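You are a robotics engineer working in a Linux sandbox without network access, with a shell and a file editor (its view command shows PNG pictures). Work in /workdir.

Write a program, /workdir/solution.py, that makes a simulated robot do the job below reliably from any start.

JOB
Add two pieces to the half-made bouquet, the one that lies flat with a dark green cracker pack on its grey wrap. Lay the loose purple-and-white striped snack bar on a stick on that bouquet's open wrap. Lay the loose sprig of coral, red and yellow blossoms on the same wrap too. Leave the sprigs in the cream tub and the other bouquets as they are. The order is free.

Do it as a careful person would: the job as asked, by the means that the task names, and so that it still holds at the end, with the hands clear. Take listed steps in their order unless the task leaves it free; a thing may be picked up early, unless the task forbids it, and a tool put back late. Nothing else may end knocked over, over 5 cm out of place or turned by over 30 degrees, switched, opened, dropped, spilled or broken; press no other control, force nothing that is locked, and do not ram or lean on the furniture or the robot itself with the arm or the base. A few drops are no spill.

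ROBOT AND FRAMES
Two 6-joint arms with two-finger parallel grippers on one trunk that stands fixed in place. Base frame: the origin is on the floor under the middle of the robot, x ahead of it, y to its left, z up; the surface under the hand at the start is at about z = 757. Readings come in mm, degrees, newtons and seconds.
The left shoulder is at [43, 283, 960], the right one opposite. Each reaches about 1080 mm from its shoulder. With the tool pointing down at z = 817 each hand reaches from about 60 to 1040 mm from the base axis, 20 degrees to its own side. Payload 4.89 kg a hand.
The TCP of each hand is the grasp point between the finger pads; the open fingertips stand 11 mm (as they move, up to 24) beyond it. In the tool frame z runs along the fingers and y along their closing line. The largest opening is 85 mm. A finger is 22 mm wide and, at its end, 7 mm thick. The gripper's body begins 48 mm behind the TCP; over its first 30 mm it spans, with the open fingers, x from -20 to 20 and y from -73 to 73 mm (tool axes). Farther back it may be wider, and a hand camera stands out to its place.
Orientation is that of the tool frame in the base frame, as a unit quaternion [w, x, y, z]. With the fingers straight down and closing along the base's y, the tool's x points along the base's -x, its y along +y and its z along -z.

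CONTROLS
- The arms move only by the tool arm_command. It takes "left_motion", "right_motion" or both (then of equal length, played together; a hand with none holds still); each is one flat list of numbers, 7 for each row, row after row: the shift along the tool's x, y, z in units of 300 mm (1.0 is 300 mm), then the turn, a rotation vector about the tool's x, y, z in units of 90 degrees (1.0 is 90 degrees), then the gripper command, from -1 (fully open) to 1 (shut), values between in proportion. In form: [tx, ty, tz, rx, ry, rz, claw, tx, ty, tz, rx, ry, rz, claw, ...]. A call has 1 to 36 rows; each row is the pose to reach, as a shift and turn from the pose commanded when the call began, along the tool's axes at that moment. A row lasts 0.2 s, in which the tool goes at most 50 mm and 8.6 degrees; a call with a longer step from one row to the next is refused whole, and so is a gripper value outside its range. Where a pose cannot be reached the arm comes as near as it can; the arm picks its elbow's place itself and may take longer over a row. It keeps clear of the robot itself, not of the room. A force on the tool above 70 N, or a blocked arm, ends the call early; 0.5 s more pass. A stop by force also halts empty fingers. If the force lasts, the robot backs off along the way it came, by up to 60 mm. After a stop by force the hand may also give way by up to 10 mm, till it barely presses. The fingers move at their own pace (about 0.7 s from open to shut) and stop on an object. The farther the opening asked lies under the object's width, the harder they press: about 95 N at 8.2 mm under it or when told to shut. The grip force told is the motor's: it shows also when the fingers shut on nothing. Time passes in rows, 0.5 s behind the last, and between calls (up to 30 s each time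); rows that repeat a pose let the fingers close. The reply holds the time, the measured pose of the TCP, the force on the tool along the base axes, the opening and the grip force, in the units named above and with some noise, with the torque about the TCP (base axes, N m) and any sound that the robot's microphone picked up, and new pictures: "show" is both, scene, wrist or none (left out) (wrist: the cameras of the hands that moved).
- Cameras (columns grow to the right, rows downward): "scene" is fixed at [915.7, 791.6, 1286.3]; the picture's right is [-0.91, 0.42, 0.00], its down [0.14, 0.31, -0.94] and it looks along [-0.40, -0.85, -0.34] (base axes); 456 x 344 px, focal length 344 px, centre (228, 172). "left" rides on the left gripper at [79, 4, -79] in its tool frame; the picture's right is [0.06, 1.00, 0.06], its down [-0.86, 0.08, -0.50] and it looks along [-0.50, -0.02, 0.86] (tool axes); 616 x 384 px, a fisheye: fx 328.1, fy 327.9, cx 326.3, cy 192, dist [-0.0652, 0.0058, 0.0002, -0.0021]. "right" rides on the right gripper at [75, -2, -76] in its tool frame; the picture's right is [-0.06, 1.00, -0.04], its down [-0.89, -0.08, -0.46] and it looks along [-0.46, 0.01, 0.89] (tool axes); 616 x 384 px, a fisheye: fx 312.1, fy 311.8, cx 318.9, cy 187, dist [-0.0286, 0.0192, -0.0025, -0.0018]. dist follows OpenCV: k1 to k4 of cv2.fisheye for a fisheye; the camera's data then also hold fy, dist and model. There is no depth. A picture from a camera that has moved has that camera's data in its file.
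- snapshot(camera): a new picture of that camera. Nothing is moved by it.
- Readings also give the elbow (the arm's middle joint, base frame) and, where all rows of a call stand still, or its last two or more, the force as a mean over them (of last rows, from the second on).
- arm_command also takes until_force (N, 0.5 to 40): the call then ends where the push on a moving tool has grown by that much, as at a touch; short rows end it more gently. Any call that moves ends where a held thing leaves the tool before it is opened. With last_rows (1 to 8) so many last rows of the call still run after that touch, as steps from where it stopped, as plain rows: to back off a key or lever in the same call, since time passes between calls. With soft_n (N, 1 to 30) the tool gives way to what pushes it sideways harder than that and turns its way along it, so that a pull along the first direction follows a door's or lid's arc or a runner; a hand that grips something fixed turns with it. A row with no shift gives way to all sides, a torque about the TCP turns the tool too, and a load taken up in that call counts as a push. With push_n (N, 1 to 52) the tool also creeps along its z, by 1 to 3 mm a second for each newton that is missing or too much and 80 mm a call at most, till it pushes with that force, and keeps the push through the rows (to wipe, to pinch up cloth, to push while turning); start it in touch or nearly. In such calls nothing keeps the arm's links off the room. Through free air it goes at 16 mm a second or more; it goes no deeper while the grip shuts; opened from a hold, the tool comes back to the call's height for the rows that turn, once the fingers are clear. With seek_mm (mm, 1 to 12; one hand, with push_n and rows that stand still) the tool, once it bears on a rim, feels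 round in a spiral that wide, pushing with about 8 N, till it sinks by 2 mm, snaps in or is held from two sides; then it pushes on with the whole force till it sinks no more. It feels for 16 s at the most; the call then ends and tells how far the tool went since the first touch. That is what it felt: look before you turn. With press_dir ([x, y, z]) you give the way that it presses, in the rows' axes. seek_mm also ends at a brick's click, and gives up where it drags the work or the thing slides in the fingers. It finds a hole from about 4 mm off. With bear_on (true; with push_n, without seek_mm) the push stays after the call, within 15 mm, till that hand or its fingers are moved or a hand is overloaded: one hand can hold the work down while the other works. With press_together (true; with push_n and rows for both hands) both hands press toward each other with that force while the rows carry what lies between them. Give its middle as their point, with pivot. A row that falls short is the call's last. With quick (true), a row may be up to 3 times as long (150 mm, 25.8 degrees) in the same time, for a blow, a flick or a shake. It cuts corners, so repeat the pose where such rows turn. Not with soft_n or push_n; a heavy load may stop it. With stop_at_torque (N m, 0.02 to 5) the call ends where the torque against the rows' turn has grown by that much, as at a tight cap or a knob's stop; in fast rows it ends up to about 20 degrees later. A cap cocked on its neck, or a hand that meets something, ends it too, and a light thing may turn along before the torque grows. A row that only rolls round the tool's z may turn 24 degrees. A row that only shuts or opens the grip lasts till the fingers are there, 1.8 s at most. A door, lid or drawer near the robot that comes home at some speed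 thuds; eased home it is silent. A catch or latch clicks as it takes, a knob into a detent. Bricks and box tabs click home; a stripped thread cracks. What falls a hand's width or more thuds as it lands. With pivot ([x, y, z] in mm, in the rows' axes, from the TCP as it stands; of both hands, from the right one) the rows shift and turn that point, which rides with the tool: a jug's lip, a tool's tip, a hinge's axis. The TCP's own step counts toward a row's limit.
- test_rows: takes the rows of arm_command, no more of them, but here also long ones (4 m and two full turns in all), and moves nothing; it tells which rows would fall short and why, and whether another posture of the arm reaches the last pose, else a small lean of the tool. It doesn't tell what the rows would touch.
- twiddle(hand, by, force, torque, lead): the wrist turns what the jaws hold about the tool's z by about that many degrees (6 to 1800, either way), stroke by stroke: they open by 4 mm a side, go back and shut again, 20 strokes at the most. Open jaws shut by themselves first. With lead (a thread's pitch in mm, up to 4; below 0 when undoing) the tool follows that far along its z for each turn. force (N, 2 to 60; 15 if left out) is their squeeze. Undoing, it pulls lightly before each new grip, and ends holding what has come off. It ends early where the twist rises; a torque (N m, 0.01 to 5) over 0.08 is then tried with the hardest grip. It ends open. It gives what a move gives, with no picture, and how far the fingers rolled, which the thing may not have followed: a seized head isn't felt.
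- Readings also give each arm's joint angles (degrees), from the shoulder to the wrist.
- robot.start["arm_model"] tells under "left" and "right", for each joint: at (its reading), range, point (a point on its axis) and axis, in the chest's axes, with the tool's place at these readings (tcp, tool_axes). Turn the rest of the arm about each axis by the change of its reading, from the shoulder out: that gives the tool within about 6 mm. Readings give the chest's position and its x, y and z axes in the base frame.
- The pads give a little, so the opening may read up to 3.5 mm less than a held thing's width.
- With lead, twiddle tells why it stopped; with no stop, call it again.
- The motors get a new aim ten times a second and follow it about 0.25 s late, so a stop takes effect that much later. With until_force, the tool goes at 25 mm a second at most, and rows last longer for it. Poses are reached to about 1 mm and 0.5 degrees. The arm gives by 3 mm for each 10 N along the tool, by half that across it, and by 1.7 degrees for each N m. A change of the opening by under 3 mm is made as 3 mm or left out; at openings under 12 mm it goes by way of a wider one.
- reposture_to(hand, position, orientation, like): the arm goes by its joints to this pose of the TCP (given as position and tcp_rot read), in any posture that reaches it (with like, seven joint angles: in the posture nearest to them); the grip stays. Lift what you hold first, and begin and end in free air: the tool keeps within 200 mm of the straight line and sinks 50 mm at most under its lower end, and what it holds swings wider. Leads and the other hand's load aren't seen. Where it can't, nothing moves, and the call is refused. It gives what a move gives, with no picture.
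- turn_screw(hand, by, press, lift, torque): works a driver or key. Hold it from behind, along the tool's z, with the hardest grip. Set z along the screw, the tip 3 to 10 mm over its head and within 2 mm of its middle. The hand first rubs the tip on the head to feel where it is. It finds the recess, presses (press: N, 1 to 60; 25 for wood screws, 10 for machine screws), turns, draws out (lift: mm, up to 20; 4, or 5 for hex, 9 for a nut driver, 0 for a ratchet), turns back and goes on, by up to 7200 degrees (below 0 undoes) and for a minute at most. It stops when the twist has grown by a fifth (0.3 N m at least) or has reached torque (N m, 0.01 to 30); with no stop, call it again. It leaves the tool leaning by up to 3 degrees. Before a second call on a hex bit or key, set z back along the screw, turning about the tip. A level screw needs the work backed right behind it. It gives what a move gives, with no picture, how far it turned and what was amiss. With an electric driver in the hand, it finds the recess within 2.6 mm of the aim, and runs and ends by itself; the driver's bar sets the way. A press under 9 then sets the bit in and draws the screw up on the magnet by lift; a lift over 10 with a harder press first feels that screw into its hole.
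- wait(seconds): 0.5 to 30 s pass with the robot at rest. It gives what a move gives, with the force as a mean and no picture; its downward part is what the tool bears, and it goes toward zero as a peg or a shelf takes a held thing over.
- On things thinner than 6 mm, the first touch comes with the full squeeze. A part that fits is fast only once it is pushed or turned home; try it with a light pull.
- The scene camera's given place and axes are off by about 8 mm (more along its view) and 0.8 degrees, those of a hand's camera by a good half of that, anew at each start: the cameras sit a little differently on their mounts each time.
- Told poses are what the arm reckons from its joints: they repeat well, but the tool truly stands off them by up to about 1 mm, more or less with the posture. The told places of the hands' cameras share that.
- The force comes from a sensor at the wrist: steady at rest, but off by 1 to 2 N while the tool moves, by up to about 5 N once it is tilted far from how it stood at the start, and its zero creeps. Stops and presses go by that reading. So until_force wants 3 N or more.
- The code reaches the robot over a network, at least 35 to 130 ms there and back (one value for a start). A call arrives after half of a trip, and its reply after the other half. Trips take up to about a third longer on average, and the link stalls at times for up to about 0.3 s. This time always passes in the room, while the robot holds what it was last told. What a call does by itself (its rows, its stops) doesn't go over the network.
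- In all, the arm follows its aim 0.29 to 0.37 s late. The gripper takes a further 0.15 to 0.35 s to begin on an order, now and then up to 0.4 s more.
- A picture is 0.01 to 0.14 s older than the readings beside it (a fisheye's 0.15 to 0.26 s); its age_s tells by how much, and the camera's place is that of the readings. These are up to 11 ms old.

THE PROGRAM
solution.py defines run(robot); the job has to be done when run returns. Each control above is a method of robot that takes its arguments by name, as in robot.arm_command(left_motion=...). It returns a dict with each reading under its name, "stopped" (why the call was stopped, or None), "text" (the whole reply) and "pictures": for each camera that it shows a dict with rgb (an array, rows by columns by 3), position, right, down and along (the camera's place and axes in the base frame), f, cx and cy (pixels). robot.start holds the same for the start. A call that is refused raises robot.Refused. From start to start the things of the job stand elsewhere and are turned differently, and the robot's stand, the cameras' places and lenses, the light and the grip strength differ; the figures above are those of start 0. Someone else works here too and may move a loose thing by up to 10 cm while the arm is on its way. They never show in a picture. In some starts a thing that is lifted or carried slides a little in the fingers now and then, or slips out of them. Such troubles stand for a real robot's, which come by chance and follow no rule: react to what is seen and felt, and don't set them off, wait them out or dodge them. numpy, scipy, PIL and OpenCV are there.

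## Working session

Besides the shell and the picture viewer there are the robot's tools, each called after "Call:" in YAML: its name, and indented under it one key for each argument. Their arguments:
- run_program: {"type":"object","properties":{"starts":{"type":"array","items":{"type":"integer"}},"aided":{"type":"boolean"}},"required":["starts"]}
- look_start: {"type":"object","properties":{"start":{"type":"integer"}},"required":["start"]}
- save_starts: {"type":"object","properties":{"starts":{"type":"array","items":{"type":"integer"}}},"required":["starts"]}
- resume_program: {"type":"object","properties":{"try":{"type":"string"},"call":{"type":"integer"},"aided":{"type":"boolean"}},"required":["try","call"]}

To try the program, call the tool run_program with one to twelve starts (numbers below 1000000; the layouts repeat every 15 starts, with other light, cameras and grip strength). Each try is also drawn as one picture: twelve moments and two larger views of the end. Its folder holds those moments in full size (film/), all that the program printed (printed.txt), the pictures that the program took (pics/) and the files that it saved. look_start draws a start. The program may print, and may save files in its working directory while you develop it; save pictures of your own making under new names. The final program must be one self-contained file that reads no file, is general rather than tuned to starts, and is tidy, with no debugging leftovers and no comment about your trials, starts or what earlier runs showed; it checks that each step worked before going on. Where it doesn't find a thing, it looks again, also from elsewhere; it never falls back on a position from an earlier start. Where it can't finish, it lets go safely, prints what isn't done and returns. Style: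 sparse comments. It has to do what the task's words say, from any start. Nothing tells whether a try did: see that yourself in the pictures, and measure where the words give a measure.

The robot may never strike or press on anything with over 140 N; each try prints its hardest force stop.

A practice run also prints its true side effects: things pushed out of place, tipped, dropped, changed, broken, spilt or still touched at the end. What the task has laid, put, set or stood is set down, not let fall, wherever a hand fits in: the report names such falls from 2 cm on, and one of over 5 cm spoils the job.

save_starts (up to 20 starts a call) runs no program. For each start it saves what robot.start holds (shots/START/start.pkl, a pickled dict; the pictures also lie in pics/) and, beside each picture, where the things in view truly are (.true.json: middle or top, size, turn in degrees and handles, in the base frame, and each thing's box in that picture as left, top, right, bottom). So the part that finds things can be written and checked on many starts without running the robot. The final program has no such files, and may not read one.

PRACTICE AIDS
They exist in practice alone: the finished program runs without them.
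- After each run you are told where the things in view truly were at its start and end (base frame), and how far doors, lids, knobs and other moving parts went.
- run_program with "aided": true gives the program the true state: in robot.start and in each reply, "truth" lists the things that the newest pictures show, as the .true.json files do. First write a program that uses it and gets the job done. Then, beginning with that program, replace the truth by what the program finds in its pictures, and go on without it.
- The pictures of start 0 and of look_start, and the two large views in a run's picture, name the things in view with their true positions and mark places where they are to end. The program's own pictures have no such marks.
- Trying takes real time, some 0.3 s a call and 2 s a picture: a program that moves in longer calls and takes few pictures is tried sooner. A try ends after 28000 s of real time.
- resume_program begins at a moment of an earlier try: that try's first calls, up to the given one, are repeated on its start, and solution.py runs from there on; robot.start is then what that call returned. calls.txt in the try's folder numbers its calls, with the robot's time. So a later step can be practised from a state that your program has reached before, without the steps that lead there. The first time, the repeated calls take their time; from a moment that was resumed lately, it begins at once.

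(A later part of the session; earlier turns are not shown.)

Call:
resume_program:
  try: "043_start200012"
  call: 85

```text
start 200012: the program ran to its end; ended at 280 s after 116 calls; force stops 0; side effects: none; picture: runs/051_start200012/film.png
truly, at the start (base frame, mm): coconut bar on a stick middle [468.0, 219.0, 779.0], turned -162.0 degrees; half-made bouquet middle [1024.0, -15.0, 795.0], turned -30.0 degrees; coral blossom sprig middle [343.0, -108.0, 786.0], turned -73.0 degrees; orange carrying handle middle [554.0, -257.0, 843.0], turned to -0.0 degrees (shut 0.0, open 95.0); craft case lid middle [545.0, -263.0, 831.0], turned to -0.0 degrees (shut 0.0, open 112.0); orange clasp middle [498.0, -293.0, 815.0], turned to -0.0 degrees (shut 0.0, open 80.0); craft case middle [543.0, -264.0, 798.0], turned -57.0 degrees; beige film offcut middle [653.0, -210.0, 771.0], its own corners [[645.0, -195.0, 771.0], [648.0, -226.0, 771.0], [662.0, -225.0, 771.0], [659.0, -193.0, 771.0]], 100% lying open; card trimming middle [666.0, -184.0, 773.0], turned 65.0 degrees; pink film offcut middle [656.0, -244.0, 771.0], its own corners [[649.0, -235.0, 771.0], [651.0, -253.0, 771.0], [663.0, -252.0, 771.0], [661.0, -234.0, 771.0]], 100% lying open; card trimming middle [687.0, -172.0, 774.0], turned 29.0 degrees; card trimming middle [670.0, -248.0, 774.0], turned -25.0 degrees; card trimming middle [685.0, -226.0, 774.0], turned -10.0 degrees; card trimming middle [695.0, -197.0, 774.0], turned -54.0 degrees; cream film offcut middle [655.0, -283.0, 771.0], its own corners [[649.0, -267.0, 771.0], [652.0, -301.0, 771.0], [661.0, -300.0, 771.0], [659.0, -266.0, 771.0]], 100% lying open; green film offcut middle [698.0, -205.0, 772.0],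 its own corners [[681.0, -184.0, 773.0], [687.0, -229.0, 771.0], [715.0, -227.0, 772.0], [710.0, -180.0, 771.0]], 100% lying open
truly, at the end (base frame, mm): coconut bar on a stick middle [993.0, -8.0, 792.0], turned 121.0 degrees; half-made bouquet middle [1023.0, -11.0, 795.0], turned -32.0 degrees; coral blossom sprig middle [1037.0, -65.0, 798.0], turned -163.0 degrees; lobed leaf sprig middle [872.0, 74.0, 835.0], turned -15.0 degrees; pink play banknote middle [833.0, -111.0, 772.0], its own corners [[745.0, -104.0, 771.0], [767.0, -169.0, 771.0], [920.0, -119.0, 771.0], [898.0, -53.0, 771.0]], 100% lying open; jasmine sprig middle [906.0, 98.0, 834.0], turned 16.0 degrees; short skewer middle [921.0, -4.0, 773.0], turned -145.0 degrees; cream flower tub middle [861.0, 129.0, 819.0], turned -73.0 degrees; card trimming middle [688.0, -173.0, 774.0], turned 35.0 degrees; long foliage bunch middle [869.0, 99.0, 793.0], turned -73.0 degrees; short skewer middle [949.0, -21.0, 773.0], turned -166.0 degrees; card trimming middle [695.0, -197.0, 774.0], turned -54.0 degrees; green film offcut middle [698.0, -205.0, 772.0], its own corners [[681.0, -184.0, 772.0], [687.0, -229.0, 771.0], [715.0, -227.0, 772.0], [710.0, -180.0, 771.0]], 100% lying open; card trimming middle [667.0, -187.0, 774.0], turned 49.0 degrees; white blossom sprig middle [855.0, 162.0, 811.0], turned 50.0 degrees; lilac blossom sprig middle [902.0, 149.0, 826.0], turned -62.0 degrees
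truly, parts that move: orange carrying handle turns from 0 (shut) to 95 (open) degrees: -0 at the start, -0 to -0 on the way, -0 at the end; craft case lid turns from 0 (shut) to 112 (open) degrees: -0 at the start, -0 to -0 on the way, -0 at the end; orange clasp turns from 0 (shut) to 80 (open) degrees: -0 at the start, -0 to -0 on the way, -0 at the end
z771.6 S1.01 bq(1026 -14 a17 s1.00) tall2[[543, -261], [859, 126]]
bar(830 -94 a64 s0.75)B bar(830 -94 a63 s0.70)B aim(h63 l42 nat0) touch0.4 barN grip[t141 [831 -95 768  63  41] ] 60mm 0N bar(830 -94 a63 s0.73)B => [-207  -18]
bar(830 -94 a63 s0.70)B aim(h63 l42 nat-14) touch0.5 bar(832 -88 a64 s0.49)B grip 40mm 32N bq(1025 -14 a16 s0.72) bring 40mm 32N downF40 downF21 bar(1045 17 a33 s0.89)B bq(1023 -15 a17 s0.73) => [30 23]
rigN rigN rigN rigN rigN rig(343 -109 a118 s0.82) rig(340 -109 a119 s0.93) aim(h119 l36 nat8) touch0.1 rig(339 -109 a119 s0.88) grip 25mm 28N bq(1023 -14 a16 s0.65) bring 24mm 22N downF27 downF16 rig(1035 -60 a29 s0.88) bar(1043 22 a31 s0.91)B bq(1019 -10 a15 s0.59) => [  1 -51]
```

```bash
cd /workdir && cat src/*.py > solution.py && python3 -c "import solution" && awk 'length>100' solution.py; grep -nE "pickle|open\(|truth|print\(" solution.py; python3 - <<'E'
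import ast,re,collections
s=open('solution.py').read(); t=ast.parse(s)
names=set()
for n in ast.walk(t):
    if isinstance(n,(ast.FunctionDef,ast.ClassDef)): names.add(n.name)
    elif isinstance(n,ast.Name) and isinstance(n.ctx,ast.Store): names.add(n.id)
    elif isinstance(n,ast.alias): names.add(n.asname or n.name)
    elif isinstance(n,ast.arg): names.add(n.arg)
c=collections.Counter(re.findall(r'\w+',s))
print('unused:',[n for n in names if c[n]<2], len(s.splitlines()))
E
cp solution.py dev/sol_v052.py; rm -rf dev/src052; cp -r src dev/src052; cat dev/ends.py
```

```text
1130:        print("Stopped:", reason)
1134:            print(f"Not done: the {piece.name} was not seen on the bouquet's wrap.")
unused: [] 1134
# mosaic of the last right-hand picture of each try of a run: python3 dev/ends.py 041
import sys,glob,numpy as np,cv2
ims=[]
for r in sorted(glob.glob(f'/workdir/runs/{sys.argv[1]}_*')):
    f=sorted(glob.glob(r+'/pics/*right*.png'))[-1]; im=cv2.imread(f)[40:384,140:480].copy()
    cv2.putText(im,r.split('start')[-1],(4,16),0,0.55,(0,255,255),2); ims.append(im)
while len(ims)%4: ims.append(0*ims[0])
cv2.imwrite('/workdir/t.png',np.vstack([np.hstack(ims[k:k+4]) for k in range(0,len(ims),4)]))
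```

Call:
run_program:
  starts: [300003,300004,300005,300006,300007,300008,300009,300010,300011,300012,300013,300014]

```text
start 300003: the program ran to its end; ended at 186 s after 112 calls; force stops 0; side effects: none; picture: runs/052_start300003/film.png
truly, at the start (base frame, mm): coconut bar on a stick middle [482.0, 132.0, 774.0], turned -20.0 degrees; half-made bouquet middle [998.0, -201.0, 789.0], turned -30.0 degrees; coral blossom sprig middle [347.0, -196.0, 780.0], turned 104.0 degrees; orange carrying handle middle [507.0, -450.0, 838.0], turned to -0.0 degrees (shut 0.0, open 95.0); craft case lid middle [498.0, -456.0, 826.0], turned to -0.0 degrees (shut 0.0, open 112.0); card trimming middle [649.0, -371.0, 768.0], turned 65.0 degrees; card trimming middle [668.0, -360.0, 768.0], turned 30.0 degrees; beige film offcut middle [636.0, -397.0, 766.0], its own corners [[627.0, -383.0, 766.0], [631.0, -413.0, 766.0], [645.0, -412.0, 766.0], [641.0, -381.0, 766.0]], 100% lying open; card trimming middle [663.0, -398.0, 768.0], turned -22.0 degrees; card trimming middle [677.0, -384.0, 768.0], turned -54.0 degrees; green film offcut middle [679.0, -392.0, 767.0], its own corners [[661.0, -371.0, 766.0], [669.0, -416.0, 766.0], [697.0, -412.0, 766.0], [689.0, -366.0, 766.0]], 100% lying open; card trimming middle [667.0, -414.0, 769.0], turned -7.0 degrees; pink film offcut middle [639.0, -431.0, 766.0], its own corners [[633.0, -423.0, 766.0], [635.0, -440.0, 766.0], [646.0, -439.0, 766.0], [644.0, -421.0, 766.0]], 100% lying open; card trimming middle [653.0, -435.0, 768.0], turned -24.0 degrees; card trimming middle [678.0, -452.0, 770.0], turned -2.0 degrees; card trimming middle [655.0, -460.0, 768.0], turned -16.0 degrees
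truly, at the end (base frame, mm): coconut bar on a stick middle [971.0, -198.0, 794.0], turned -64.0 degrees; half-made bouquet middle [998.0, -201.0, 789.0], turned -30.0 degrees; coral blossom sprig middle [1009.0, -250.0, 795.0], turned -167.0 degrees; lobed leaf sprig middle [846.0, -115.0, 829.0], turned -13.0 degrees; jasmine sprig middle [880.0, -91.0, 827.0], turned 17.0 degrees; cream flower tub middle [836.0, -61.0, 813.0], turned -72.0 degrees; white blossom sprig middle [830.0, -28.0, 805.0], turned 51.0 degrees; lilac blossom sprig middle [876.0, -40.0, 820.0], turned -61.0 degrees; long foliage bunch middle [844.0, -90.0, 787.0], turned -73.0 degrees; short foliage bunch middle [861.0, -19.0, 782.0], turned -72.0 degrees; short skewer middle [897.0, -191.0, 767.0], turned -144.0 degrees; short skewer middle [927.0, -210.0, 767.0], turned -165.0 degrees; piece of cardboard middle [844.0, 138.0, 767.0], turned -91.0 degrees; blue tape roll middle [1001.0, 57.0, 772.0], turned -102.0 degrees; pink play banknote middle [823.0, -298.0, 767.0], its own corners [[737.0, -304.0, 766.0], [768.0, -365.0, 766.0], [909.0, -293.0, 766.0], [879.0, -232.0, 766.0]], 100% lying open; small blue topper middle [1077.0, -57.0, 766.0], turned 14.0 degrees
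truly, parts that move: orange carrying handle turns from 0 (shut) to 95 (open) degrees: -0 at the start, -0 to -0 on the way, -0 at the end; craft case lid turns from 0 (shut) to 112 (open) degrees: -0 at the start, -0 to -0 on the way, -0 at the end; orange clasp turns from 0 (shut) to 80 (open) degrees: -0 at the start, -0 to -0 on the way, -0 at the end

start 300004: the program ran to its end; ended at 170 s after 104 calls; force stops 0; side effects: none; picture: runs/052_start300004/film.png
truly, at the start (base frame, mm): coconut bar on a stick middle [357.0, 245.0, 684.0], turned 92.0 degrees; half-made bouquet middle [890.0, 10.0, 697.0], turned -26.0 degrees; coral blossom sprig middle [436.0, 31.0, 690.0], turned -109.0 degrees; orange carrying handle middle [484.0, -251.0, 739.0], turned to -0.0 degrees (shut 0.0, open 95.0); craft case lid middle [478.0, -258.0, 729.0], turned to -0.0 degrees (shut 0.0, open 112.0); sealed wafer carton middle [750.0, 447.0, 744.0], turned -101.0 degrees; orange clasp middle [442.0, -292.0, 715.0], turned to -0.0 degrees (shut 0.0, open 80.0); craft case middle [477.0, -259.0, 700.0], turned -46.0 degrees; beige film offcut middle [577.0, -185.0, 677.0], its own corners [[568.0, -173.0, 677.0], [573.0, -200.0, 677.0], [586.0, -198.0, 677.0], [581.0, -170.0, 677.0]], 100% lying open; card trimming middle [587.0, -161.0, 679.0], turned 69.0 degrees; pink film offcut middle [582.0, -215.0, 677.0], its own corners [[575.0, -208.0, 677.0], [578.0, -223.0, 677.0], [588.0, -222.0, 677.0], [585.0, -206.0, 677.0]], 100% lying open; card trimming middle [604.0, -150.0, 679.0], turned 33.0 degrees; card trimming middle [606.0, -198.0, 679.0], turned -3.0 degrees; card trimming middle [613.0, -171.0, 679.0], turned -49.0 degrees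; green film offcut middle [615.0, -178.0, 677.0], its own corners [[598.0, -161.0, 678.0], [607.0, -200.0, 677.0], [632.0, -195.0, 677.0], [622.0, -154.0, 677.0]], 100% lying open; cream film offcut middle [582.0, -250.0, 677.0], its own corners [[574.0, -237.0, 677.0], [582.0, -266.0, 677.0], [590.0, -263.0, 678.0], [582.0, -234.0, 677.0]], 100% lying open
truly, at the end (base frame, mm): coconut bar on a stick middle [863.0, 14.0, 702.0], turned -65.0 degrees; half-made bouquet middle [890.0, 10.0, 697.0], turned -27.0 degrees; coral blossom sprig middle [900.0, -35.0, 703.0], turned -150.0 degrees; jasmine wafer bouquet middle [1003.0, -130.0, 812.0], turned -109.0 degrees; lobed leaf sprig middle [750.0, 78.0, 734.0], turned -11.0 degrees; coconut bar bouquet middle [1056.0, 25.0, 829.0], turned -84.0 degrees; jasmine sprig middle [778.0, 102.0, 732.0], turned 21.0 degrees; cream wafer bouquet middle [1078.0, -152.0, 820.0], turned -85.0 degrees; pink play banknote middle [739.0, -87.0, 677.0], its own corners [[662.0, -96.0, 677.0], [693.0, -149.0, 677.0], [815.0, -77.0, 677.0], [785.0, -25.0, 677.0]], 100% lying open; short skewer middle [799.0, 13.0, 678.0], turned -141.0 degrees; clear tape roll middle [883.0, -159.0, 682.0], turned -63.0 degrees; spare owl topper middle [908.0, -93.0, 677.0], turned 14.0 degrees; tall cracker bouquet middle [1042.0, -283.0, 816.0], turned -102.0 degrees; lilac blossom sprig middle [772.0, 147.0, 725.0], turned -58.0 degrees; cream flower tub middle [737.0, 126.0, 719.0], turned -69.0 degrees; greeting topper on a stick middle [814.0, -180.0, 678.0], turned -22.0 degrees
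truly, parts that move: orange carrying handle turns from 0 (shut) to 95 (open) degrees: -0 at the start, -0 to -0 on the way, -0 at the end; craft case lid turns from 0 (shut) to 112 (open) degrees: -0 at the start, -0 to -0 on the way, -0 at the end; orange clasp turns from 0 (shut) to 80 (open) degrees: -0 at the start, -0 to -0 on the way, -0 at the end

start 300005: the program ran to its end; ended at 257 s after 180 calls; force stops 0; side effects: none; picture: runs/052_start300005/film.png
truly, at the start (base frame, mm): coconut bar on a stick middle [392.0, 332.0, 699.0], turned 122.0 degrees; half-made bouquet middle [893.0, 64.0, 713.0], turned -21.0 degrees; coral blossom sprig middle [296.0, 118.0, 705.0], turned -132.0 degrees; orange carrying handle middle [517.0, -243.0, 759.0], turned to -0.0 degrees (shut 0.0, open 95.0); craft case lid middle [507.0, -242.0, 749.0], turned to -0.0 degrees (shut 0.0, open 112.0); sealed wafer carton middle [687.0, 509.0, 760.0], turned -88.0 degrees; card trimming middle [629.0, -141.0, 694.0], turned -44.0 degrees; green film offcut middle [632.0, -148.0, 693.0], its own corners [[613.0, -132.0, 694.0], [626.0, -171.0, 692.0], [650.0, -164.0, 695.0], [637.0, -124.0, 692.0]], 100% lying open; card trimming middle [602.0, -133.0, 694.0], turned 74.0 degrees; card trimming middle [624.0, -168.0, 695.0], turned -1.0 degrees; card trimming middle [618.0, -120.0, 694.0], turned 38.0 degrees; beige film offcut middle [594.0, -158.0, 692.0], its own corners [[584.0, -146.0, 692.0], [592.0, -173.0, 692.0], [604.0, -170.0, 692.0], [597.0, -143.0, 692.0]], 100% lying open; card trimming middle [614.0, -189.0, 694.0], turned -16.0 degrees; pink film offcut middle [601.0, -187.0, 692.0], its own corners [[594.0, -181.0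, 692.0], [598.0, -196.0, 692.0], [608.0, -194.0, 692.0], [604.0, -178.0, 692.0]], 100% lying open; card trimming middle [639.0, -201.0, 696.0], turned 6.0 degrees; card trimming middle [639.0, -203.0, 695.0], turned -67.0 degrees
truly, at the end (base frame, mm): coconut bar on a stick middle [869.0, 59.0, 718.0], turned -56.0 degrees; half-made bouquet middle [894.0, 65.0, 713.0], turned -23.0 degrees; coral blossom sprig middle [907.0, 20.0, 719.0], turned -151.0 degrees; jasmine wafer bouquet middle [1018.0, -68.0, 829.0], turned -104.0 degrees; lobed leaf sprig middle [747.0, 122.0, 750.0], turned -4.0 degrees; pink play banknote middle [749.0, -46.0, 693.0], its own corners [[672.0, -61.0, 692.0], [707.0, -112.0, 692.0], [825.0, -30.0, 692.0], [790.0, 21.0, 692.0]], 100% lying open; cream wafer bouquet middle [1096.0, -83.0, 836.0], turned -81.0 degrees; coconut bar bouquet middle [1059.0, 93.0, 846.0], turned -79.0 degrees; greeting topper on a stick middle [832.0, -134.0, 694.0], turned -17.0 degrees; tall cracker bouquet middle [1070.0, -218.0, 833.0], turned -97.0 degrees; clear tape roll middle [896.0, -105.0, 697.0], turned -93.0 degrees; jasmine sprig middle [773.0, 147.0, 749.0], turned 25.0 degrees; short skewer middle [829.0, 47.0, 693.0], turned -157.0 degrees; short skewer middle [801.0, 60.0, 693.0], turned -136.0 degrees; spare owl topper middle [920.0, -38.0, 693.0], turned 19.0 degrees; orange ribbon spool middle [845.0, -225.0, 699.0], turned -112.0 degrees
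truly, parts that move: orange carrying handle turns from 0 (shut) to 95 (open) degrees: -0 at the start, -0 to -0 on the way, -0 at the end; craft case lid turns from 0 (shut) to 112 (open) degrees: -0 at the start, -0 to -0 on the way, -0 at the end; orange clasp turns from 0 (shut) to 80 (open) degrees: -0 at the start, -0 to -0 on the way, -0 at the end

start 300006: the program ran to its end; ended at 196 s after 128 calls; force stops 0; side effects: none; picture: runs/052_start300006/film.png
truly, at the start (base frame, mm): coconut bar on a stick middle [441.0, 191.0, 774.0], turned 43.0 degrees; half-made bouquet middle [1007.0, -56.0, 789.0], turned -31.0 degrees; coral blossom sprig middle [508.0, 2.0, 780.0], turned 180.0 degrees; orange carrying handle middle [539.0, -311.0, 838.0], turned to -0.0 degrees (shut 0.0, open 95.0); craft case lid middle [528.0, -309.0, 826.0], turned to -0.0 degrees (shut 0.0, open 112.0); orange clasp middle [473.0, -299.0, 810.0], turned to -0.0 degrees (shut 0.0, open 80.0); craft case middle [527.0, -309.0, 792.0], turned -100.0 degrees; beige film offcut middle [632.0, -244.0, 766.0], its own corners [[623.0, -229.0, 766.0], [626.0, -261.0, 766.0], [640.0, -259.0, 766.0], [638.0, -228.0, 766.0]], 100% lying open; card trimming middle [645.0, -218.0, 768.0], turned 64.0 degrees; pink film offcut middle [634.0, -278.0, 766.0], its own corners [[628.0, -270.0, 766.0], [629.0, -288.0, 766.0], [641.0, -287.0, 766.0], [639.0, -269.0, 766.0]], 100% lying open; card trimming middle [660.0, -247.0, 768.0], turned -22.0 degrees; card trimming middle [666.0, -207.0, 768.0], turned 28.0 degrees; card trimming middle [648.0, -283.0, 768.0], turned -26.0 degrees; card trimming middle [664.0, -260.0, 769.0], turned -17.0 degrees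; card trimming middle [674.0, -233.0, 768.0], turned -54.0 degrees; green film offcut middle [676.0, -239.0, 766.0], its own corners [[658.0, -218.0, 768.0], [665.0, -263.0, 766.0], [694.0, -261.0, 766.0], [686.0, -214.0, 766.0]], 100% lying open
truly, at the end (base frame, mm): coconut bar on a stick middle [980.0, -55.0, 794.0], turned -66.0 degrees; half-made bouquet middle [1006.0, -52.0, 789.0], turned -33.0 degrees; coral blossom sprig middle [1022.0, -98.0, 791.0], turned 13.0 degrees; lobed leaf sprig middle [854.0, 39.0, 825.0], turned 2.0 degrees; jasmine sprig middle [891.0, 60.0, 829.0], turned 15.0 degrees; cream flower tub middle [846.0, 92.0, 814.0], turned -74.0 degrees; pink play banknote middle [826.0, -150.0, 766.0], its own corners [[738.0, -152.0, 766.0], [767.0, -215.0, 766.0], [914.0, -147.0, 766.0], [884.0, -84.0, 766.0]], 100% lying open; long foliage bunch middle [854.0, 62.0, 787.0], turned -74.0 degrees; short skewer middle [904.0, -43.0, 767.0], turned -146.0 degrees; white blossom sprig middle [841.0, 126.0, 806.0], turned 50.0 degrees; lilac blossom sprig middle [888.0, 112.0, 821.0], turned -64.0 degrees; short skewer middle [932.0, -61.0, 767.0], turned -166.0 degrees; card trimming middle [666.0, -207.0, 768.0], turned 28.0 degrees; short foliage bunch middle [873.0, 134.0, 783.0], turned -74.0 degrees; card trimming middle [674.0, -233.0, 768.0], turned -54.0 degrees; card trimming middle [645.0, -218.0, 768.0], turned 64.0 degrees
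truly, parts that move: orange carrying handle turns from 0 (shut) to 95 (open) degrees: -0 at the start, -0 to -0 on the way, -0 at the end; craft case lid turns from 0 (shut) to 112 (open) degrees: -0 at the start, -0 to -0 on the way, -0 at the end; orange clasp turns from 0 (shut) to 80 (open) degrees: -0 at the start, -0 to -0 on the way, -0 at the end

start 300007: the program ran to its end; ended at 168 s after 104 calls; force stops 0; side effects: none; picture: runs/052_start300007/film.png
truly, at the start (base frame, mm): coconut bar on a stick middle [356.0, 330.0, 758.0], turned 155.0 degrees; half-made bouquet middle [996.0, 8.0, 773.0], turned -24.0 degrees; coral blossom sprig middle [382.0, 54.0, 765.0], turned 37.0 degrees; orange carrying handle middle [540.0, -288.0, 821.0], turned to -0.0 degrees (shut 0.0, open 95.0); craft case lid middle [534.0, -297.0, 810.0], turned to -0.0 degrees (shut 0.0, open 112.0); card trimming middle [667.0, -196.0, 752.0], turned 71.0 degrees; beige film offcut middle [658.0, -222.0, 751.0], its own corners [[648.0, -209.0, 751.0], [654.0, -239.0, 751.0], [668.0, -236.0, 751.0], [661.0, -206.0, 751.0]], 100% lying open; card trimming middle [686.0, -182.0, 753.0], turned 36.0 degrees; card trimming middle [697.0, -206.0, 753.0], turned -47.0 degrees; green film offcut middle [699.0, -213.0, 751.0], its own corners [[679.0, -195.0, 752.0], [692.0, -238.0, 751.0], [719.0, -231.0, 753.0], [705.0, -187.0, 751.0]], 100% lying open; pink film offcut middle [664.0, -255.0, 751.0], its own corners [[657.0, -248.0, 751.0], [661.0, -265.0, 751.0], [671.0, -262.0, 751.0], [668.0, -245.0, 751.0]], 100% lying open; card trimming middle [690.0, -236.0, 753.0], turned 0.0 degrees; card trimming middle [678.0, -258.0, 753.0],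 turned -18.0 degrees; craft case middle [533.0, -298.0, 777.0], turned -35.0 degrees; card trimming middle [683.0, -283.0, 753.0], turned -11.0 degrees; card trimming middle [705.0, -272.0, 755.0], turned 4.0 degrees
truly, at the end (base frame, mm): coconut bar on a stick middle [1029.0, 51.0, 774.0], turned 108.0 degrees; half-made bouquet middle [994.0, 14.0, 774.0], turned -26.0 degrees; coral blossom sprig middle [1007.0, -42.0, 778.0], turned -151.0 degrees; lobed leaf sprig middle [833.0, 82.0, 806.0], turned 12.0 degrees; pink play banknote middle [832.0, -106.0, 751.0], its own corners [[748.0, -120.0, 751.0], [784.0, -177.0, 751.0], [917.0, -93.0, 751.0], [881.0, -35.0, 751.0]], 100% lying open; jasmine sprig middle [867.0, 105.0, 812.0], turned 22.0 degrees; short skewer middle [895.0, 7.0, 752.0], turned -138.0 degrees; cream flower tub middle [821.0, 129.0, 797.0], turned -66.0 degrees; long foliage bunch middle [832.0, 102.0, 772.0], turned -67.0 degrees; short skewer middle [924.0, -7.0, 752.0], turned -159.0 degrees; card trimming middle [686.0, -182.0, 753.0], turned 36.0 degrees; lilac blossom sprig middle [859.0, 154.0, 804.0], turned -55.0 degrees; white blossom sprig middle [812.0, 161.0, 790.0], turned 57.0 degrees; card trimming middle [697.0, -206.0, 753.0], turned -47.0 degrees; green film offcut middle [699.0, -213.0, 751.0], its own corners [[679.0, -195.0, 752.0], [692.0, -238.0, 751.0], [719.0, -231.0, 753.0], [705.0, -187.0, 751.0]], 100% lying open; card trimming middle [667.0, -196.0, 752.0], turned 71.0 degrees
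truly, parts that move: orange carrying handle turns from 0 (shut) to 95 (open) degrees: -0 at the start, -0 to -0 on the way, -0 at the end; craft case lid turns from 0 (shut) to 112 (open) degrees: -0 at the start, -0 to -0 on the way, -0 at the end; orange clasp turns from 0 (shut) to 80 (open) degrees: -0 at the start, -0 to -0 on the way, -0 at the end

start 300008: the program ran to its end; ended at 257 s after 163 calls; force stops 0; side effects: none; picture: runs/052_start300008/film.png
truly, at the start (base frame, mm): coconut bar on a stick middle [369.0, 329.0, 671.0], turned -59.0 degrees; half-made bouquet middle [901.0, -117.0, 684.0], turned -34.0 degrees; coral blossom sprig middle [325.0, 153.0, 677.0], turned 60.0 degrees; pink play banknote middle [739.0, -191.0, 665.0], its own corners [[662.0, -190.0, 664.0], [685.0, -246.0, 664.0], [816.0, -193.0, 664.0], [793.0, -137.0, 664.0]], 100% lying open; card trimming middle [597.0, -235.0, 666.0], turned 25.0 degrees; card trimming middle [603.0, -257.0, 666.0], turned -57.0 degrees; green film offcut middle [606.0, -263.0, 664.0], its own corners [[593.0, -243.0, 665.0], [594.0, -284.0, 664.0], [619.0, -284.0, 664.0], [618.0, -242.0, 664.0]], 100% lying open; card trimming middle [590.0, -269.0, 666.0], turned -26.0 degrees; card trimming middle [579.0, -244.0, 666.0], turned 61.0 degrees; card trimming middle [594.0, -285.0, 667.0], turned 10.0 degrees; beige film offcut middle [566.0, -266.0, 664.0], its own corners [[559.0, -252.0, 664.0], [560.0, -280.0, 664.0], [573.0, -279.0, 664.0], [572.0, -252.0, 664.0]], 100% lying open; card trimming middle [600.0, -317.0, 667.0], turned -7.0 degrees; card trimming middle [579.0, -300.0, 666.0], turned -28.0 degrees; card trimming middle [599.0, -319.0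, 667.0], turned -80.0 degrees; grey film offcut middle [599.0, -325.0, 664.0], its own corners [[585.0, -300.0, 664.0], [587.0, -350.0, 664.0], [614.0, -349.0, 664.0], [612.0, -299.0, 664.0]], 100% lying open; pink film offcut middle [566.0, -296.0, 664.0], its own corners [[561.0, -288.0, 664.0], [562.0, -304.0, 664.0], [572.0, -303.0, 664.0], [571.0, -288.0, 664.0]], 100% lying open
truly, at the end (base frame, mm): coconut bar on a stick middle [936.0, -83.0, 683.0], turned 116.0 degrees; half-made bouquet middle [900.0, -116.0, 684.0], turned -34.0 degrees; coral blossom sprig middle [907.0, -164.0, 690.0], turned -158.0 degrees; lobed leaf sprig middle [773.0, -31.0, 721.0], turned -19.0 degrees; jasmine sprig middle [804.0, -12.0, 719.0], turned 12.0 degrees; lilac blossom sprig middle [804.0, 34.0, 712.0], turned -66.0 degrees; cream flower tub middle [766.0, 18.0, 706.0], turned -77.0 degrees; white blossom sprig middle [763.0, 48.0, 699.0], turned 47.0 degrees; long foliage bunch middle [772.0, -8.0, 683.0], turned -77.0 degrees; coconut bar bouquet middle [1067.0, -126.0, 815.0], turned -92.0 degrees; short skewer middle [812.0, -102.0, 665.0], turned -149.0 degrees; jasmine wafer bouquet middle [993.0, -271.0, 799.0], turned -117.0 degrees; short foliage bunch middle [791.0, 54.0, 679.0], turned -77.0 degrees; short skewer middle [837.0, -120.0, 665.0], turned -170.0 degrees; pink play banknote middle [739.0, -191.0, 665.0], its own corners [[662.0, -190.0, 664.0], [685.0, -246.0, 664.0], [816.0, -193.0, 664.0], [793.0, -137.0, 664.0]], 100% lying open; cream wafer bouquet middle [1064.0, -303.0, 806.0], turned -93.0 degrees
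truly, parts that move: orange carrying handle turns from 0 (shut) to 95 (open) degrees: -0 at the start, -0 to -0 on the way, -0 at the end; craft case lid turns from 0 (shut) to 112 (open) degrees: -0 at the start, -0 to -0 on the way, -0 at the end; orange clasp turns from 0 (shut) to 80 (open) degrees: -0 at the start, -0 to -0 on the way, -0 at the end

start 300009: the program ran to its end; ended at 284 s after 180 calls; force stops 0; side effects: none; picture: runs/052_start300009/film.png
truly, at the start (base frame, mm): coconut bar on a stick middle [515.0, 134.0, 778.0], turned -158.0 degrees; half-made bouquet middle [1050.0, 67.0, 793.0], turned -22.0 degrees; coral blossom sprig middle [400.0, -62.0, 784.0], turned 159.0 degrees; orange carrying handle middle [610.0, -214.0, 842.0], turned to -0.0 degrees (shut 0.0, open 95.0); craft case lid middle [600.0, -211.0, 830.0], turned to -0.0 degrees (shut 0.0, open 112.0); orange clasp middle [545.0, -195.0, 814.0], turned to -0.0 degrees (shut 0.0, open 80.0); craft case middle [598.0, -210.0, 796.0], turned -106.0 degrees; pink film offcut middle [719.0, -211.0, 770.0], its own corners [[711.0, -204.0, 770.0], [716.0, -221.0, 770.0], [727.0, -219.0, 770.0], [723.0, -201.0, 770.0]], 100% lying open; beige film offcut middle [712.0, -178.0, 770.0], its own corners [[701.0, -165.0, 770.0], [709.0, -195.0, 770.0], [722.0, -192.0, 770.0], [715.0, -161.0, 770.0]], 100% lying open; cream film offcut middle [724.0, -251.0, 770.0], its own corners [[715.0, -235.0, 770.0], [723.0, -269.0, 770.0], [732.0, -267.0, 770.0], [724.0, -233.0, 770.0]], 100% lying open; card trimming middle [734.0, -214.0, 772.0], turned -16.0 degrees; card trimming middle [737.0, -264.0, 772.0], turned 85.0 degrees; card trimming middle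 [739.0, -239.0, 772.0], turned -9.0 degrees; card trimming middle [721.0, -151.0, 772.0], turned 73.0 degrees; card trimming middle [745.0, -191.0, 773.0], turned 1.0 degrees; card trimming middle [761.0, -228.0, 774.0], turned 5.0 degrees
truly, at the end (base frame, mm): coconut bar on a stick middle [1061.0, 99.0, 803.0], turned 120.0 degrees; half-made bouquet middle [1061.0, 62.0, 793.0], turned -25.0 degrees; coral blossom sprig middle [1047.0, 25.0, 803.0], turned 22.0 degrees; card trimming middle [739.0, -136.0, 772.0], turned 37.0 degrees; pink play banknote middle [886.0, -53.0, 770.0], its own corners [[799.0, -68.0, 770.0], [837.0, -126.0, 770.0], [972.0, -38.0, 770.0], [934.0, 20.0, 770.0]], 100% lying open; card trimming middle [751.0, -160.0, 772.0], turned -45.0 degrees; card trimming middle [721.0, -151.0, 772.0], turned 73.0 degrees; green film offcut middle [754.0, -167.0, 770.0], its own corners [[733.0, -150.0, 771.0], [748.0, -193.0, 770.0], [775.0, -185.0, 771.0], [760.0, -140.0, 770.0]], 100% lying open; card trimming middle [739.0, -176.0, 772.0], turned -14.0 degrees; card trimming middle [745.0, -191.0, 773.0], turned 1.0 degrees; lobed leaf sprig middle [885.0, 137.0, 828.0], turned 14.0 degrees; beige film offcut middle [712.0, -178.0, 770.0], its own corners [[701.0, -165.0, 770.0], [709.0, -195.0, 770.0], [722.0, -192.0, 770.0], [715.0, -161.0, 770.0]], 100% lying open; orange carrying handle middle [610.0, -214.0, 842.0], turned to -0.0 degrees (shut 0.0, open 95.0); card trimming middle [734.0, -214.0, 772.0], turned -16.0 degrees; card trimming middle [761.0, -228.0, 774.0], turned 5.0 degrees; pink film offcut middle [719.0, -211.0, 770.0], its own corners [[711.0, -204.0, 770.0], [716.0, -221.0, 770.0], [727.0, -219.0, 770.0], [723.0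, -201.0, 770.0]], 100% lying open
truly, parts that move: orange carrying handle turns from 0 (shut) to 95 (open) degrees: -0 at the start, -0 to -0 on the way, -0 at the end; craft case lid turns from 0 (shut) to 112 (open) degrees: -0 at the start, -0 to -0 on the way, -0 at the end; orange clasp turns from 0 (shut) to 80 (open) degrees: -0 at the start, -0 to -0 on the way, -0 at the end

start 300010: the program ran to its end; ended at 170 s after 106 calls; force stops 0; side effects: none; picture: runs/052_start300010/film.png
truly, at the start (base frame, mm): coconut bar on a stick middle [309.0, 91.0, 765.0], turned 75.0 degrees; half-made bouquet middle [972.0, -142.0, 781.0], turned -31.0 degrees; coral blossom sprig middle [314.0, -90.0, 772.0], turned -169.0 degrees; orange carrying handle middle [506.0, -427.0, 827.0], turned to -0.0 degrees (shut 0.0, open 95.0); craft case lid middle [495.0, -429.0, 816.0], turned to -0.0 degrees (shut 0.0, open 112.0); pink film offcut middle [605.0, -366.0, 757.0], its own corners [[599.0, -358.0, 757.0], [600.0, -375.0, 757.0], [612.0, -374.0, 757.0], [610.0, -357.0, 757.0]], 100% lying open; card trimming middle [619.0, -370.0, 760.0], turned -25.0 degrees; beige film offcut middle [603.0, -332.0, 757.0], its own corners [[594.0, -317.0, 757.0], [597.0, -348.0, 757.0], [611.0, -347.0, 757.0], [608.0, -316.0, 757.0]], 100% lying open; card trimming middle [621.0, -396.0, 760.0], turned -18.0 degrees; cream film offcut middle [605.0, -405.0, 757.0], its own corners [[599.0, -388.0, 757.0], [601.0, -422.0, 757.0], [610.0, -422.0, 757.0], [608.0, -388.0, 757.0]], 100% lying open; card trimming middle [634.0, -348.0, 760.0], turned -23.0 degrees; card trimming middle [615.0, -420.0, 760.0], turned 76.0 degrees; card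 trimming middle [630.0, -334.0, 759.0], turned -22.0 degrees; card trimming middle [644.0, -388.0, 761.0], turned -3.0 degrees; craft case middle [494.0, -429.0, 783.0], turned -80.0 degrees; orange clasp middle [441.0, -439.0, 800.0], turned to -0.0 degrees (shut 0.0, open 80.0)
truly, at the end (base frame, mm): coconut bar on a stick middle [941.0, -132.0, 786.0], turned -64.0 degrees; half-made bouquet middle [975.0, -138.0, 781.0], turned -35.0 degrees; coral blossom sprig middle [990.0, -187.0, 783.0], turned 12.0 degrees; lobed leaf sprig middle [812.0, -52.0, 814.0], turned -2.0 degrees; jasmine sprig middle [856.0, -29.0, 819.0], turned 16.0 degrees; cream flower tub middle [811.0, 2.0, 805.0], turned -74.0 degrees; lilac blossom sprig middle [853.0, 22.0, 812.0], turned -63.0 degrees; white blossom sprig middle [806.0, 35.0, 797.0], turned 50.0 degrees; long foliage bunch middle [819.0, -27.0, 779.0], turned -74.0 degrees; short foliage bunch middle [837.0, 44.0, 774.0], turned -74.0 degrees; short skewer middle [870.0, -130.0, 759.0], turned -146.0 degrees; short skewer middle [898.0, -146.0, 759.0], turned -166.0 degrees; pink play banknote middle [793.0, -237.0, 758.0], its own corners [[706.0, -240.0, 757.0], [736.0, -302.0, 757.0], [880.0, -234.0, 757.0], [851.0, -171.0, 757.0]], 100% lying open; piece of cardboard middle [791.0, 199.0, 759.0], turned -90.0 degrees; coconut bar bouquet middle [1160.0, -141.0, 929.0], turned -89.0 degrees; small blue topper middle [1054.0, 1.0, 758.0], turned 12.0 degrees
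truly, parts that move: orange carrying handle turns from 0 (shut) to 95 (open) degrees: -0 at the start, -0 to -0 on the way, -0 at the end; craft case lid turns from 0 (shut) to 112 (open) degrees: -0 at the start, -0 to -0 on the way, -0 at the end; orange clasp turns from 0 (shut) to 80 (open) degrees: -0 at the start, -0 to -0 on the way, -0 at the end

start 300011: the program ran to its end; ended at 268 s after 158 calls; force stops 0; side effects: none; picture: runs/052_start300011/film.png
truly, at the start (base frame, mm): coconut bar on a stick middle [423.0, 152.0, 699.0], turned 14.0 degrees; half-made bouquet middle [948.0, -33.0, 713.0], turned -28.0 degrees; coral blossom sprig middle [286.0, 41.0, 705.0], turned 75.0 degrees; orange carrying handle middle [525.0, -301.0, 759.0], turned to -0.0 degrees (shut 0.0, open 95.0); craft case lid middle [518.0, -294.0, 749.0], turned to -0.0 degrees (shut 0.0, open 112.0); orange clasp middle [478.0, -259.0, 733.0], turned to -0.0 degrees (shut 0.0, open 80.0); craft case middle [516.0, -293.0, 717.0], turned -132.0 degrees; beige film offcut middle [621.0, -226.0, 692.0], its own corners [[612.0, -213.0, 692.0], [617.0, -241.0, 692.0], [630.0, -239.0, 692.0], [625.0, -211.0, 692.0]], 100% lying open; pink film offcut middle [625.0, -256.0, 692.0], its own corners [[619.0, -249.0, 692.0], [621.0, -265.0, 692.0], [631.0, -264.0, 692.0], [629.0, -248.0, 692.0]], 100% lying open; card trimming middle [632.0, -202.0, 694.0], turned 67.0 degrees; card trimming middle [638.0, -260.0, 694.0], turned -22.0 degrees; card trimming middle [646.0, -226.0, 694.0], turned -20.0 degrees; card trimming middle [650.0, -240.0, 695.0], turned -4.0 degrees; cream film offcut middle [621.0, -293.0, 693.0], its own corners [[611.0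, -281.0, 692.0], [624.0, -309.0, 692.0], [632.0, -305.0, 692.0], [618.0, -277.0, 692.0]], 100% lying open; card trimming middle [658.0, -213.0, 694.0], turned -51.0 degrees; card trimming middle [649.0, -190.0, 695.0], turned 32.0 degrees
truly, at the end (base frame, mm): coconut bar on a stick middle [922.0, -32.0, 718.0], turned -56.0 degrees; half-made bouquet middle [948.0, -33.0, 713.0], turned -28.0 degrees; coral blossom sprig middle [953.0, -69.0, 715.0], turned -150.0 degrees; lobed leaf sprig middle [805.0, 41.0, 750.0], turned -9.0 degrees; jasmine sprig middle [836.0, 64.0, 749.0], turned 19.0 degrees; cream flower tub middle [794.0, 90.0, 736.0], turned -70.0 degrees; lilac blossom sprig middle [830.0, 111.0, 742.0], turned -59.0 degrees; pink play banknote middle [790.0, -129.0, 693.0], its own corners [[711.0, -136.0, 692.0], [741.0, -191.0, 692.0], [869.0, -121.0, 692.0], [839.0, -66.0, 692.0]], 100% lying open; long foliage bunch middle [802.0, 64.0, 712.0], turned -71.0 degrees; short skewer middle [854.0, -28.0, 694.0], turned -142.0 degrees; jasmine wafer bouquet middle [1061.0, -181.0, 832.0], turned -110.0 degrees; short skewer middle [883.0, -45.0, 694.0], turned -163.0 degrees; white blossom sprig middle [787.0, 120.0, 729.0], turned 53.0 degrees; coconut bar bouquet middle [1119.0, -22.0, 849.0], turned -85.0 degrees; short foliage bunch middle [815.0, 130.0, 707.0], turned -70.0 degrees; greeting topper on a stick middle [865.0, -227.0, 694.0], turned -23.0 degrees
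truly, parts that move: orange carrying handle turns from 0 (shut) to 95 (open) degrees: -0 at the start, -0 to -0 on the way, -0 at the end; craft case lid turns from 0 (shut) to 112 (open) degrees: -0 at the start, -0 to -0 on the way, -0 at the end; orange clasp turns from 0 (shut) to 80 (open) degrees: -0 at the start, -0 to -0 on the way, -0 at the end

start 300012: the program ran to its end; ended at 340 s after 216 calls; force stops 0; side effects: none; picture: runs/052_start300012/film.png
truly, at the start (base frame, mm): coconut bar on a stick middle [393.0, 409.0, 686.0], turned 157.0 degrees; half-made bouquet middle [867.0, 55.0, 700.0], turned -24.0 degrees; coral blossom sprig middle [365.0, -52.0, 692.0], turned -49.0 degrees; sealed wafer carton middle [665.0, 512.0, 747.0], turned -83.0 degrees; torn carton flap middle [654.0, 409.0, 681.0], turned -73.0 degrees; piece of cardboard middle [700.0, 344.0, 681.0], turned -86.0 degrees; orange carrying handle middle [513.0, -217.0, 741.0], turned to -0.0 degrees (shut 0.0, open 95.0); bamboo skewer middle [690.0, -226.0, 681.0], turned -97.0 degrees; craft case lid middle [504.0, -218.0, 732.0], turned to -0.0 degrees (shut 0.0, open 112.0); card trimming middle [603.0, -197.0, 683.0], turned 3.0 degrees; card trimming middle [603.0, -199.0, 682.0], turned -70.0 degrees; grey film offcut middle [604.0, -204.0, 680.0], its own corners [[585.0, -182.0, 680.0], [596.0, -231.0, 681.0], [623.0, -226.0, 679.0], [612.0, -176.0, 679.0]], 100% lying open; dark grey film offcut middle [610.0, -268.0, 684.0], its own corners [[604.0, -275.0, 695.0], [595.0, -275.0, 680.0], [615.0, -281.0, 681.0], [624.0, -272.0, 690.0]], 67% lying open; card trimming middle [592.0, -228.0, 682.0], turned 62.0 degrees; card trimming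 middle [590.0, -160.0, 682.0], turned -19.0 degrees; card trimming middle [583.0, -207.0, 682.0], turned -11.0 degrees
truly, at the end (base frame, mm): coconut bar on a stick middle [837.0, 59.0, 705.0], turned -57.0 degrees; half-made bouquet middle [868.0, 57.0, 700.0], turned -27.0 degrees; coral blossom sprig middle [873.0, 17.0, 706.0], turned -166.0 degrees; jasmine wafer bouquet middle [985.0, -82.0, 815.0], turned -107.0 degrees; cream wafer bouquet middle [1062.0, -101.0, 822.0], turned -83.0 degrees; coconut bar bouquet middle [1033.0, 76.0, 832.0], turned -82.0 degrees; tall cracker bouquet middle [1029.0, -233.0, 819.0], turned -99.0 degrees; lobed leaf sprig middle [724.0, 118.0, 736.0], turned -7.0 degrees; clear tape roll middle [871.0, -116.0, 685.0], turned 94.0 degrees; pink play banknote middle [719.0, -48.0, 680.0], its own corners [[642.0, -60.0, 680.0], [675.0, -111.0, 680.0], [795.0, -35.0, 680.0], [763.0, 16.0, 680.0]], 100% lying open; greeting topper on a stick middle [798.0, -139.0, 681.0], turned -20.0 degrees; jasmine sprig middle [752.0, 142.0, 735.0], turned 23.0 degrees; spare owl topper middle [889.0, -48.0, 680.0], turned 16.0 degrees; short skewer middle [801.0, 45.0, 681.0], turned -162.0 degrees; short skewer middle [776.0, 55.0, 681.0], turned -139.0 degrees; orange ribbon spool middle [801.0, -232.0, 687.0], turned 65.0 degrees
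truly, parts that move: orange carrying handle turns from 0 (shut) to 95 (open) degrees: -0 at the start, -0 to -0 on the way, -0 at the end; craft case lid turns from 0 (shut) to 112 (open) degrees: -0 at the start, -0 to -0 on the way, -0 at the end; orange clasp turns from 0 (shut) to 80 (open) degrees: -0 at the start, -0 to -0 on the way, -0 at the end

start 300013: the program ran to its end; ended at 198 s after 125 calls; force stops 0; side effects: none; picture: runs/052_start300013/film.png
truly, at the start (base frame, mm): coconut bar on a stick middle [424.0, 184.0, 738.0], turned -135.0 degrees; half-made bouquet middle [976.0, -67.0, 753.0], turned -31.0 degrees; coral blossom sprig middle [606.0, 217.0, 744.0], turned -93.0 degrees; orange carrying handle middle [504.0, -308.0, 799.0], turned to -0.0 degrees (shut 0.0, open 95.0); craft case lid middle [496.0, -303.0, 788.0], turned to -0.0 degrees (shut 0.0, open 112.0); orange clasp middle [451.0, -273.0, 772.0], turned to -0.0 degrees (shut 0.0, open 80.0); craft case middle [494.0, -302.0, 756.0], turned -124.0 degrees; beige film offcut middle [618.0, -248.0, 730.0], its own corners [[609.0, -234.0, 730.0], [612.0, -264.0, 730.0], [626.0, -263.0, 730.0], [623.0, -233.0, 730.0]], 100% lying open; cream film offcut middle [624.0, -295.0, 734.0], its own corners [[626.0, -284.0, 736.0], [615.0, -296.0, 739.0], [614.0, -298.0, 730.0], [620.0, -288.0, 731.0]], 86% lying open; pink film offcut middle [620.0, -281.0, 730.0], its own corners [[613.0, -273.0, 730.0], [615.0, -290.0, 730.0], [626.0, -289.0, 730.0], [624.0, -272.0, 730.0]], 100% lying open; card trimming middle [630.0, -224.0, 732.0], turned 64.0 degrees; card trimming middle [633.0, -286.0, 733.0], turned -25.0 degrees; card trimming middle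 [648.0, -266.0, 733.0], turned -8.0 degrees; card trimming middle [658.0, -237.0, 733.0], turned -54.0 degrees; card trimming middle [634.0, -311.0, 733.0], turned -18.0 degrees; green film offcut middle [659.0, -244.0, 731.0], its own corners [[642.0, -224.0, 731.0], [649.0, -268.0, 730.0], [676.0, -265.0, 731.0], [670.0, -220.0, 731.0]], 100% lying open
truly, at the end (base frame, mm): coconut bar on a stick middle [1012.0, -27.0, 752.0], turned 121.0 degrees; half-made bouquet middle [974.0, -64.0, 753.0], turned -31.0 degrees; coral blossom sprig middle [978.0, -108.0, 758.0], turned -176.0 degrees; lobed leaf sprig middle [830.0, 23.0, 786.0], turned 4.0 degrees; jasmine sprig middle [864.0, 43.0, 790.0], turned 16.0 degrees; cream flower tub middle [821.0, 74.0, 776.0], turned -74.0 degrees; long foliage bunch middle [829.0, 45.0, 751.0], turned -74.0 degrees; lilac blossom sprig middle [861.0, 93.0, 783.0], turned -63.0 degrees; white blossom sprig middle [816.0, 105.0, 769.0], turned 50.0 degrees; short skewer middle [878.0, -55.0, 732.0], turned -146.0 degrees; pink play banknote middle [803.0, -157.0, 731.0], its own corners [[718.0, -160.0, 730.0], [747.0, -220.0, 730.0], [887.0, -155.0, 730.0], [858.0, -95.0, 730.0]], 100% lying open; short skewer middle [905.0, -73.0, 732.0], turned -167.0 degrees; short foliage bunch middle [847.0, 114.0, 746.0], turned -74.0 degrees; card trimming middle [650.0, -213.0, 733.0], turned 28.0 degrees; jasmine wafer bouquet middle [1085.0, -231.0, 878.0], turned -114.0 degrees; card trimming middle [658.0, -237.0, 733.0], turned -54.0 degrees
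truly, parts that move: orange carrying handle turns from 0 (shut) to 95 (open) degrees: -0 at the start, -0 to -0 on the way, -0 at the end; craft case lid turns from 0 (shut) to 112 (open) degrees: -0 at the start, -0 to -0 on the way, -0 at the end; orange clasp turns from 0 (shut) to 80 (open) degrees: -0 at the start, -0 to -0 on the way, -0 at the end

start 300014: the program ran to its end; ended at 204 s after 128 calls; force stops 0; side effects: none; picture: runs/052_start300014/film.png
truly, at the start (base frame, mm): coconut bar on a stick middle [302.0, 240.0, 679.0], turned -96.0 degrees; half-made bouquet middle [847.0, -138.0, 692.0], turned -33.0 degrees; coral blossom sprig middle [317.0, -261.0, 685.0], turned -33.0 degrees; greeting topper on a stick middle [748.0, -317.0, 673.0], turned -29.0 degrees; orange ribbon spool middle [747.0, -427.0, 679.0], turned -95.0 degrees; jasmine wafer bouquet middle [941.0, -292.0, 807.0], turned -116.0 degrees; pink play banknote middle [685.0, -215.0, 672.0], its own corners [[608.0, -214.0, 672.0], [632.0, -270.0, 672.0], [762.0, -215.0, 672.0], [739.0, -159.0, 672.0]], 100% lying open; bamboo skewer middle [614.0, -403.0, 673.0], turned -119.0 degrees; clear tape roll middle [830.0, -293.0, 677.0], turned -95.0 degrees; piece of cardboard middle [730.0, 173.0, 673.0], turned -95.0 degrees; white blossom sprig middle [707.0, 25.0, 707.0], turned 47.0 degrees; lilac blossom sprig middle [748.0, 12.0, 720.0], turned -66.0 degrees; card trimming middle [547.0, -343.0, 675.0], turned -6.0 degrees; card trimming middle [550.0, -282.0, 674.0], turned -56.0 degrees; torn carton flap middle [678.0, 246.0, 673.0], turned -79.0 degrees; green film offcut middle [551.0, -289.0, 672.0], its own corners [[535.0,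 -271.0, 673.0], [541.0, -310.0, 672.0], [566.0, -308.0, 672.0], [560.0, -267.0, 672.0]], 100% lying open
truly, at the end (base frame, mm): coconut bar on a stick middle [878.0, -98.0, 691.0], turned 116.0 degrees; half-made bouquet middle [845.0, -134.0, 693.0], turned -34.0 degrees; coral blossom sprig middle [851.0, -187.0, 697.0], turned -156.0 degrees; jasmine sprig middle [748.0, -33.0, 728.0], turned 12.0 degrees; lobed leaf sprig middle [713.0, -50.0, 723.0], turned -2.0 degrees; coconut bar bouquet middle [1013.0, -145.0, 824.0], turned -91.0 degrees; lilac blossom sprig middle [748.0, 12.0, 720.0], turned -66.0 degrees; cream flower tub middle [711.0, -4.0, 714.0], turned -76.0 degrees; white blossom sprig middle [707.0, 25.0, 707.0], turned 47.0 degrees; long foliage bunch middle [716.0, -30.0, 691.0], turned -76.0 degrees; jasmine wafer bouquet middle [941.0, -292.0, 807.0], turned -116.0 degrees; short foliage bunch middle [735.0, 32.0, 687.0], turned -76.0 degrees; short skewer middle [757.0, -124.0, 673.0], turned -148.0 degrees; short skewer middle [781.0, -140.0, 673.0], turned -169.0 degrees; fanned money bouquet middle [1089.0, -149.0, 866.0], turned -95.0 degrees; small money bouquet middle [1094.0, 33.0, 821.0], turned -103.0 degrees
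truly, parts that move: orange carrying handle turns from 0 (shut) to 95 (open) degrees: -0 at the start, -0 to -0 on the way, -0 at the end; craft case lid turns from 0 (shut) to 112 (open) degrees: -0 at the start, -0 to -0 on the way, -0 at the end; orange clasp turns from 0 (shut) to 80 (open) degrees: -0 at the start, -0 to -0 on the way, -0 at the end
```

```bash
cd /workdir && cat runs/052_*/printed.txt; python3 dev/ends.py 052
```

```text
(no output)
```

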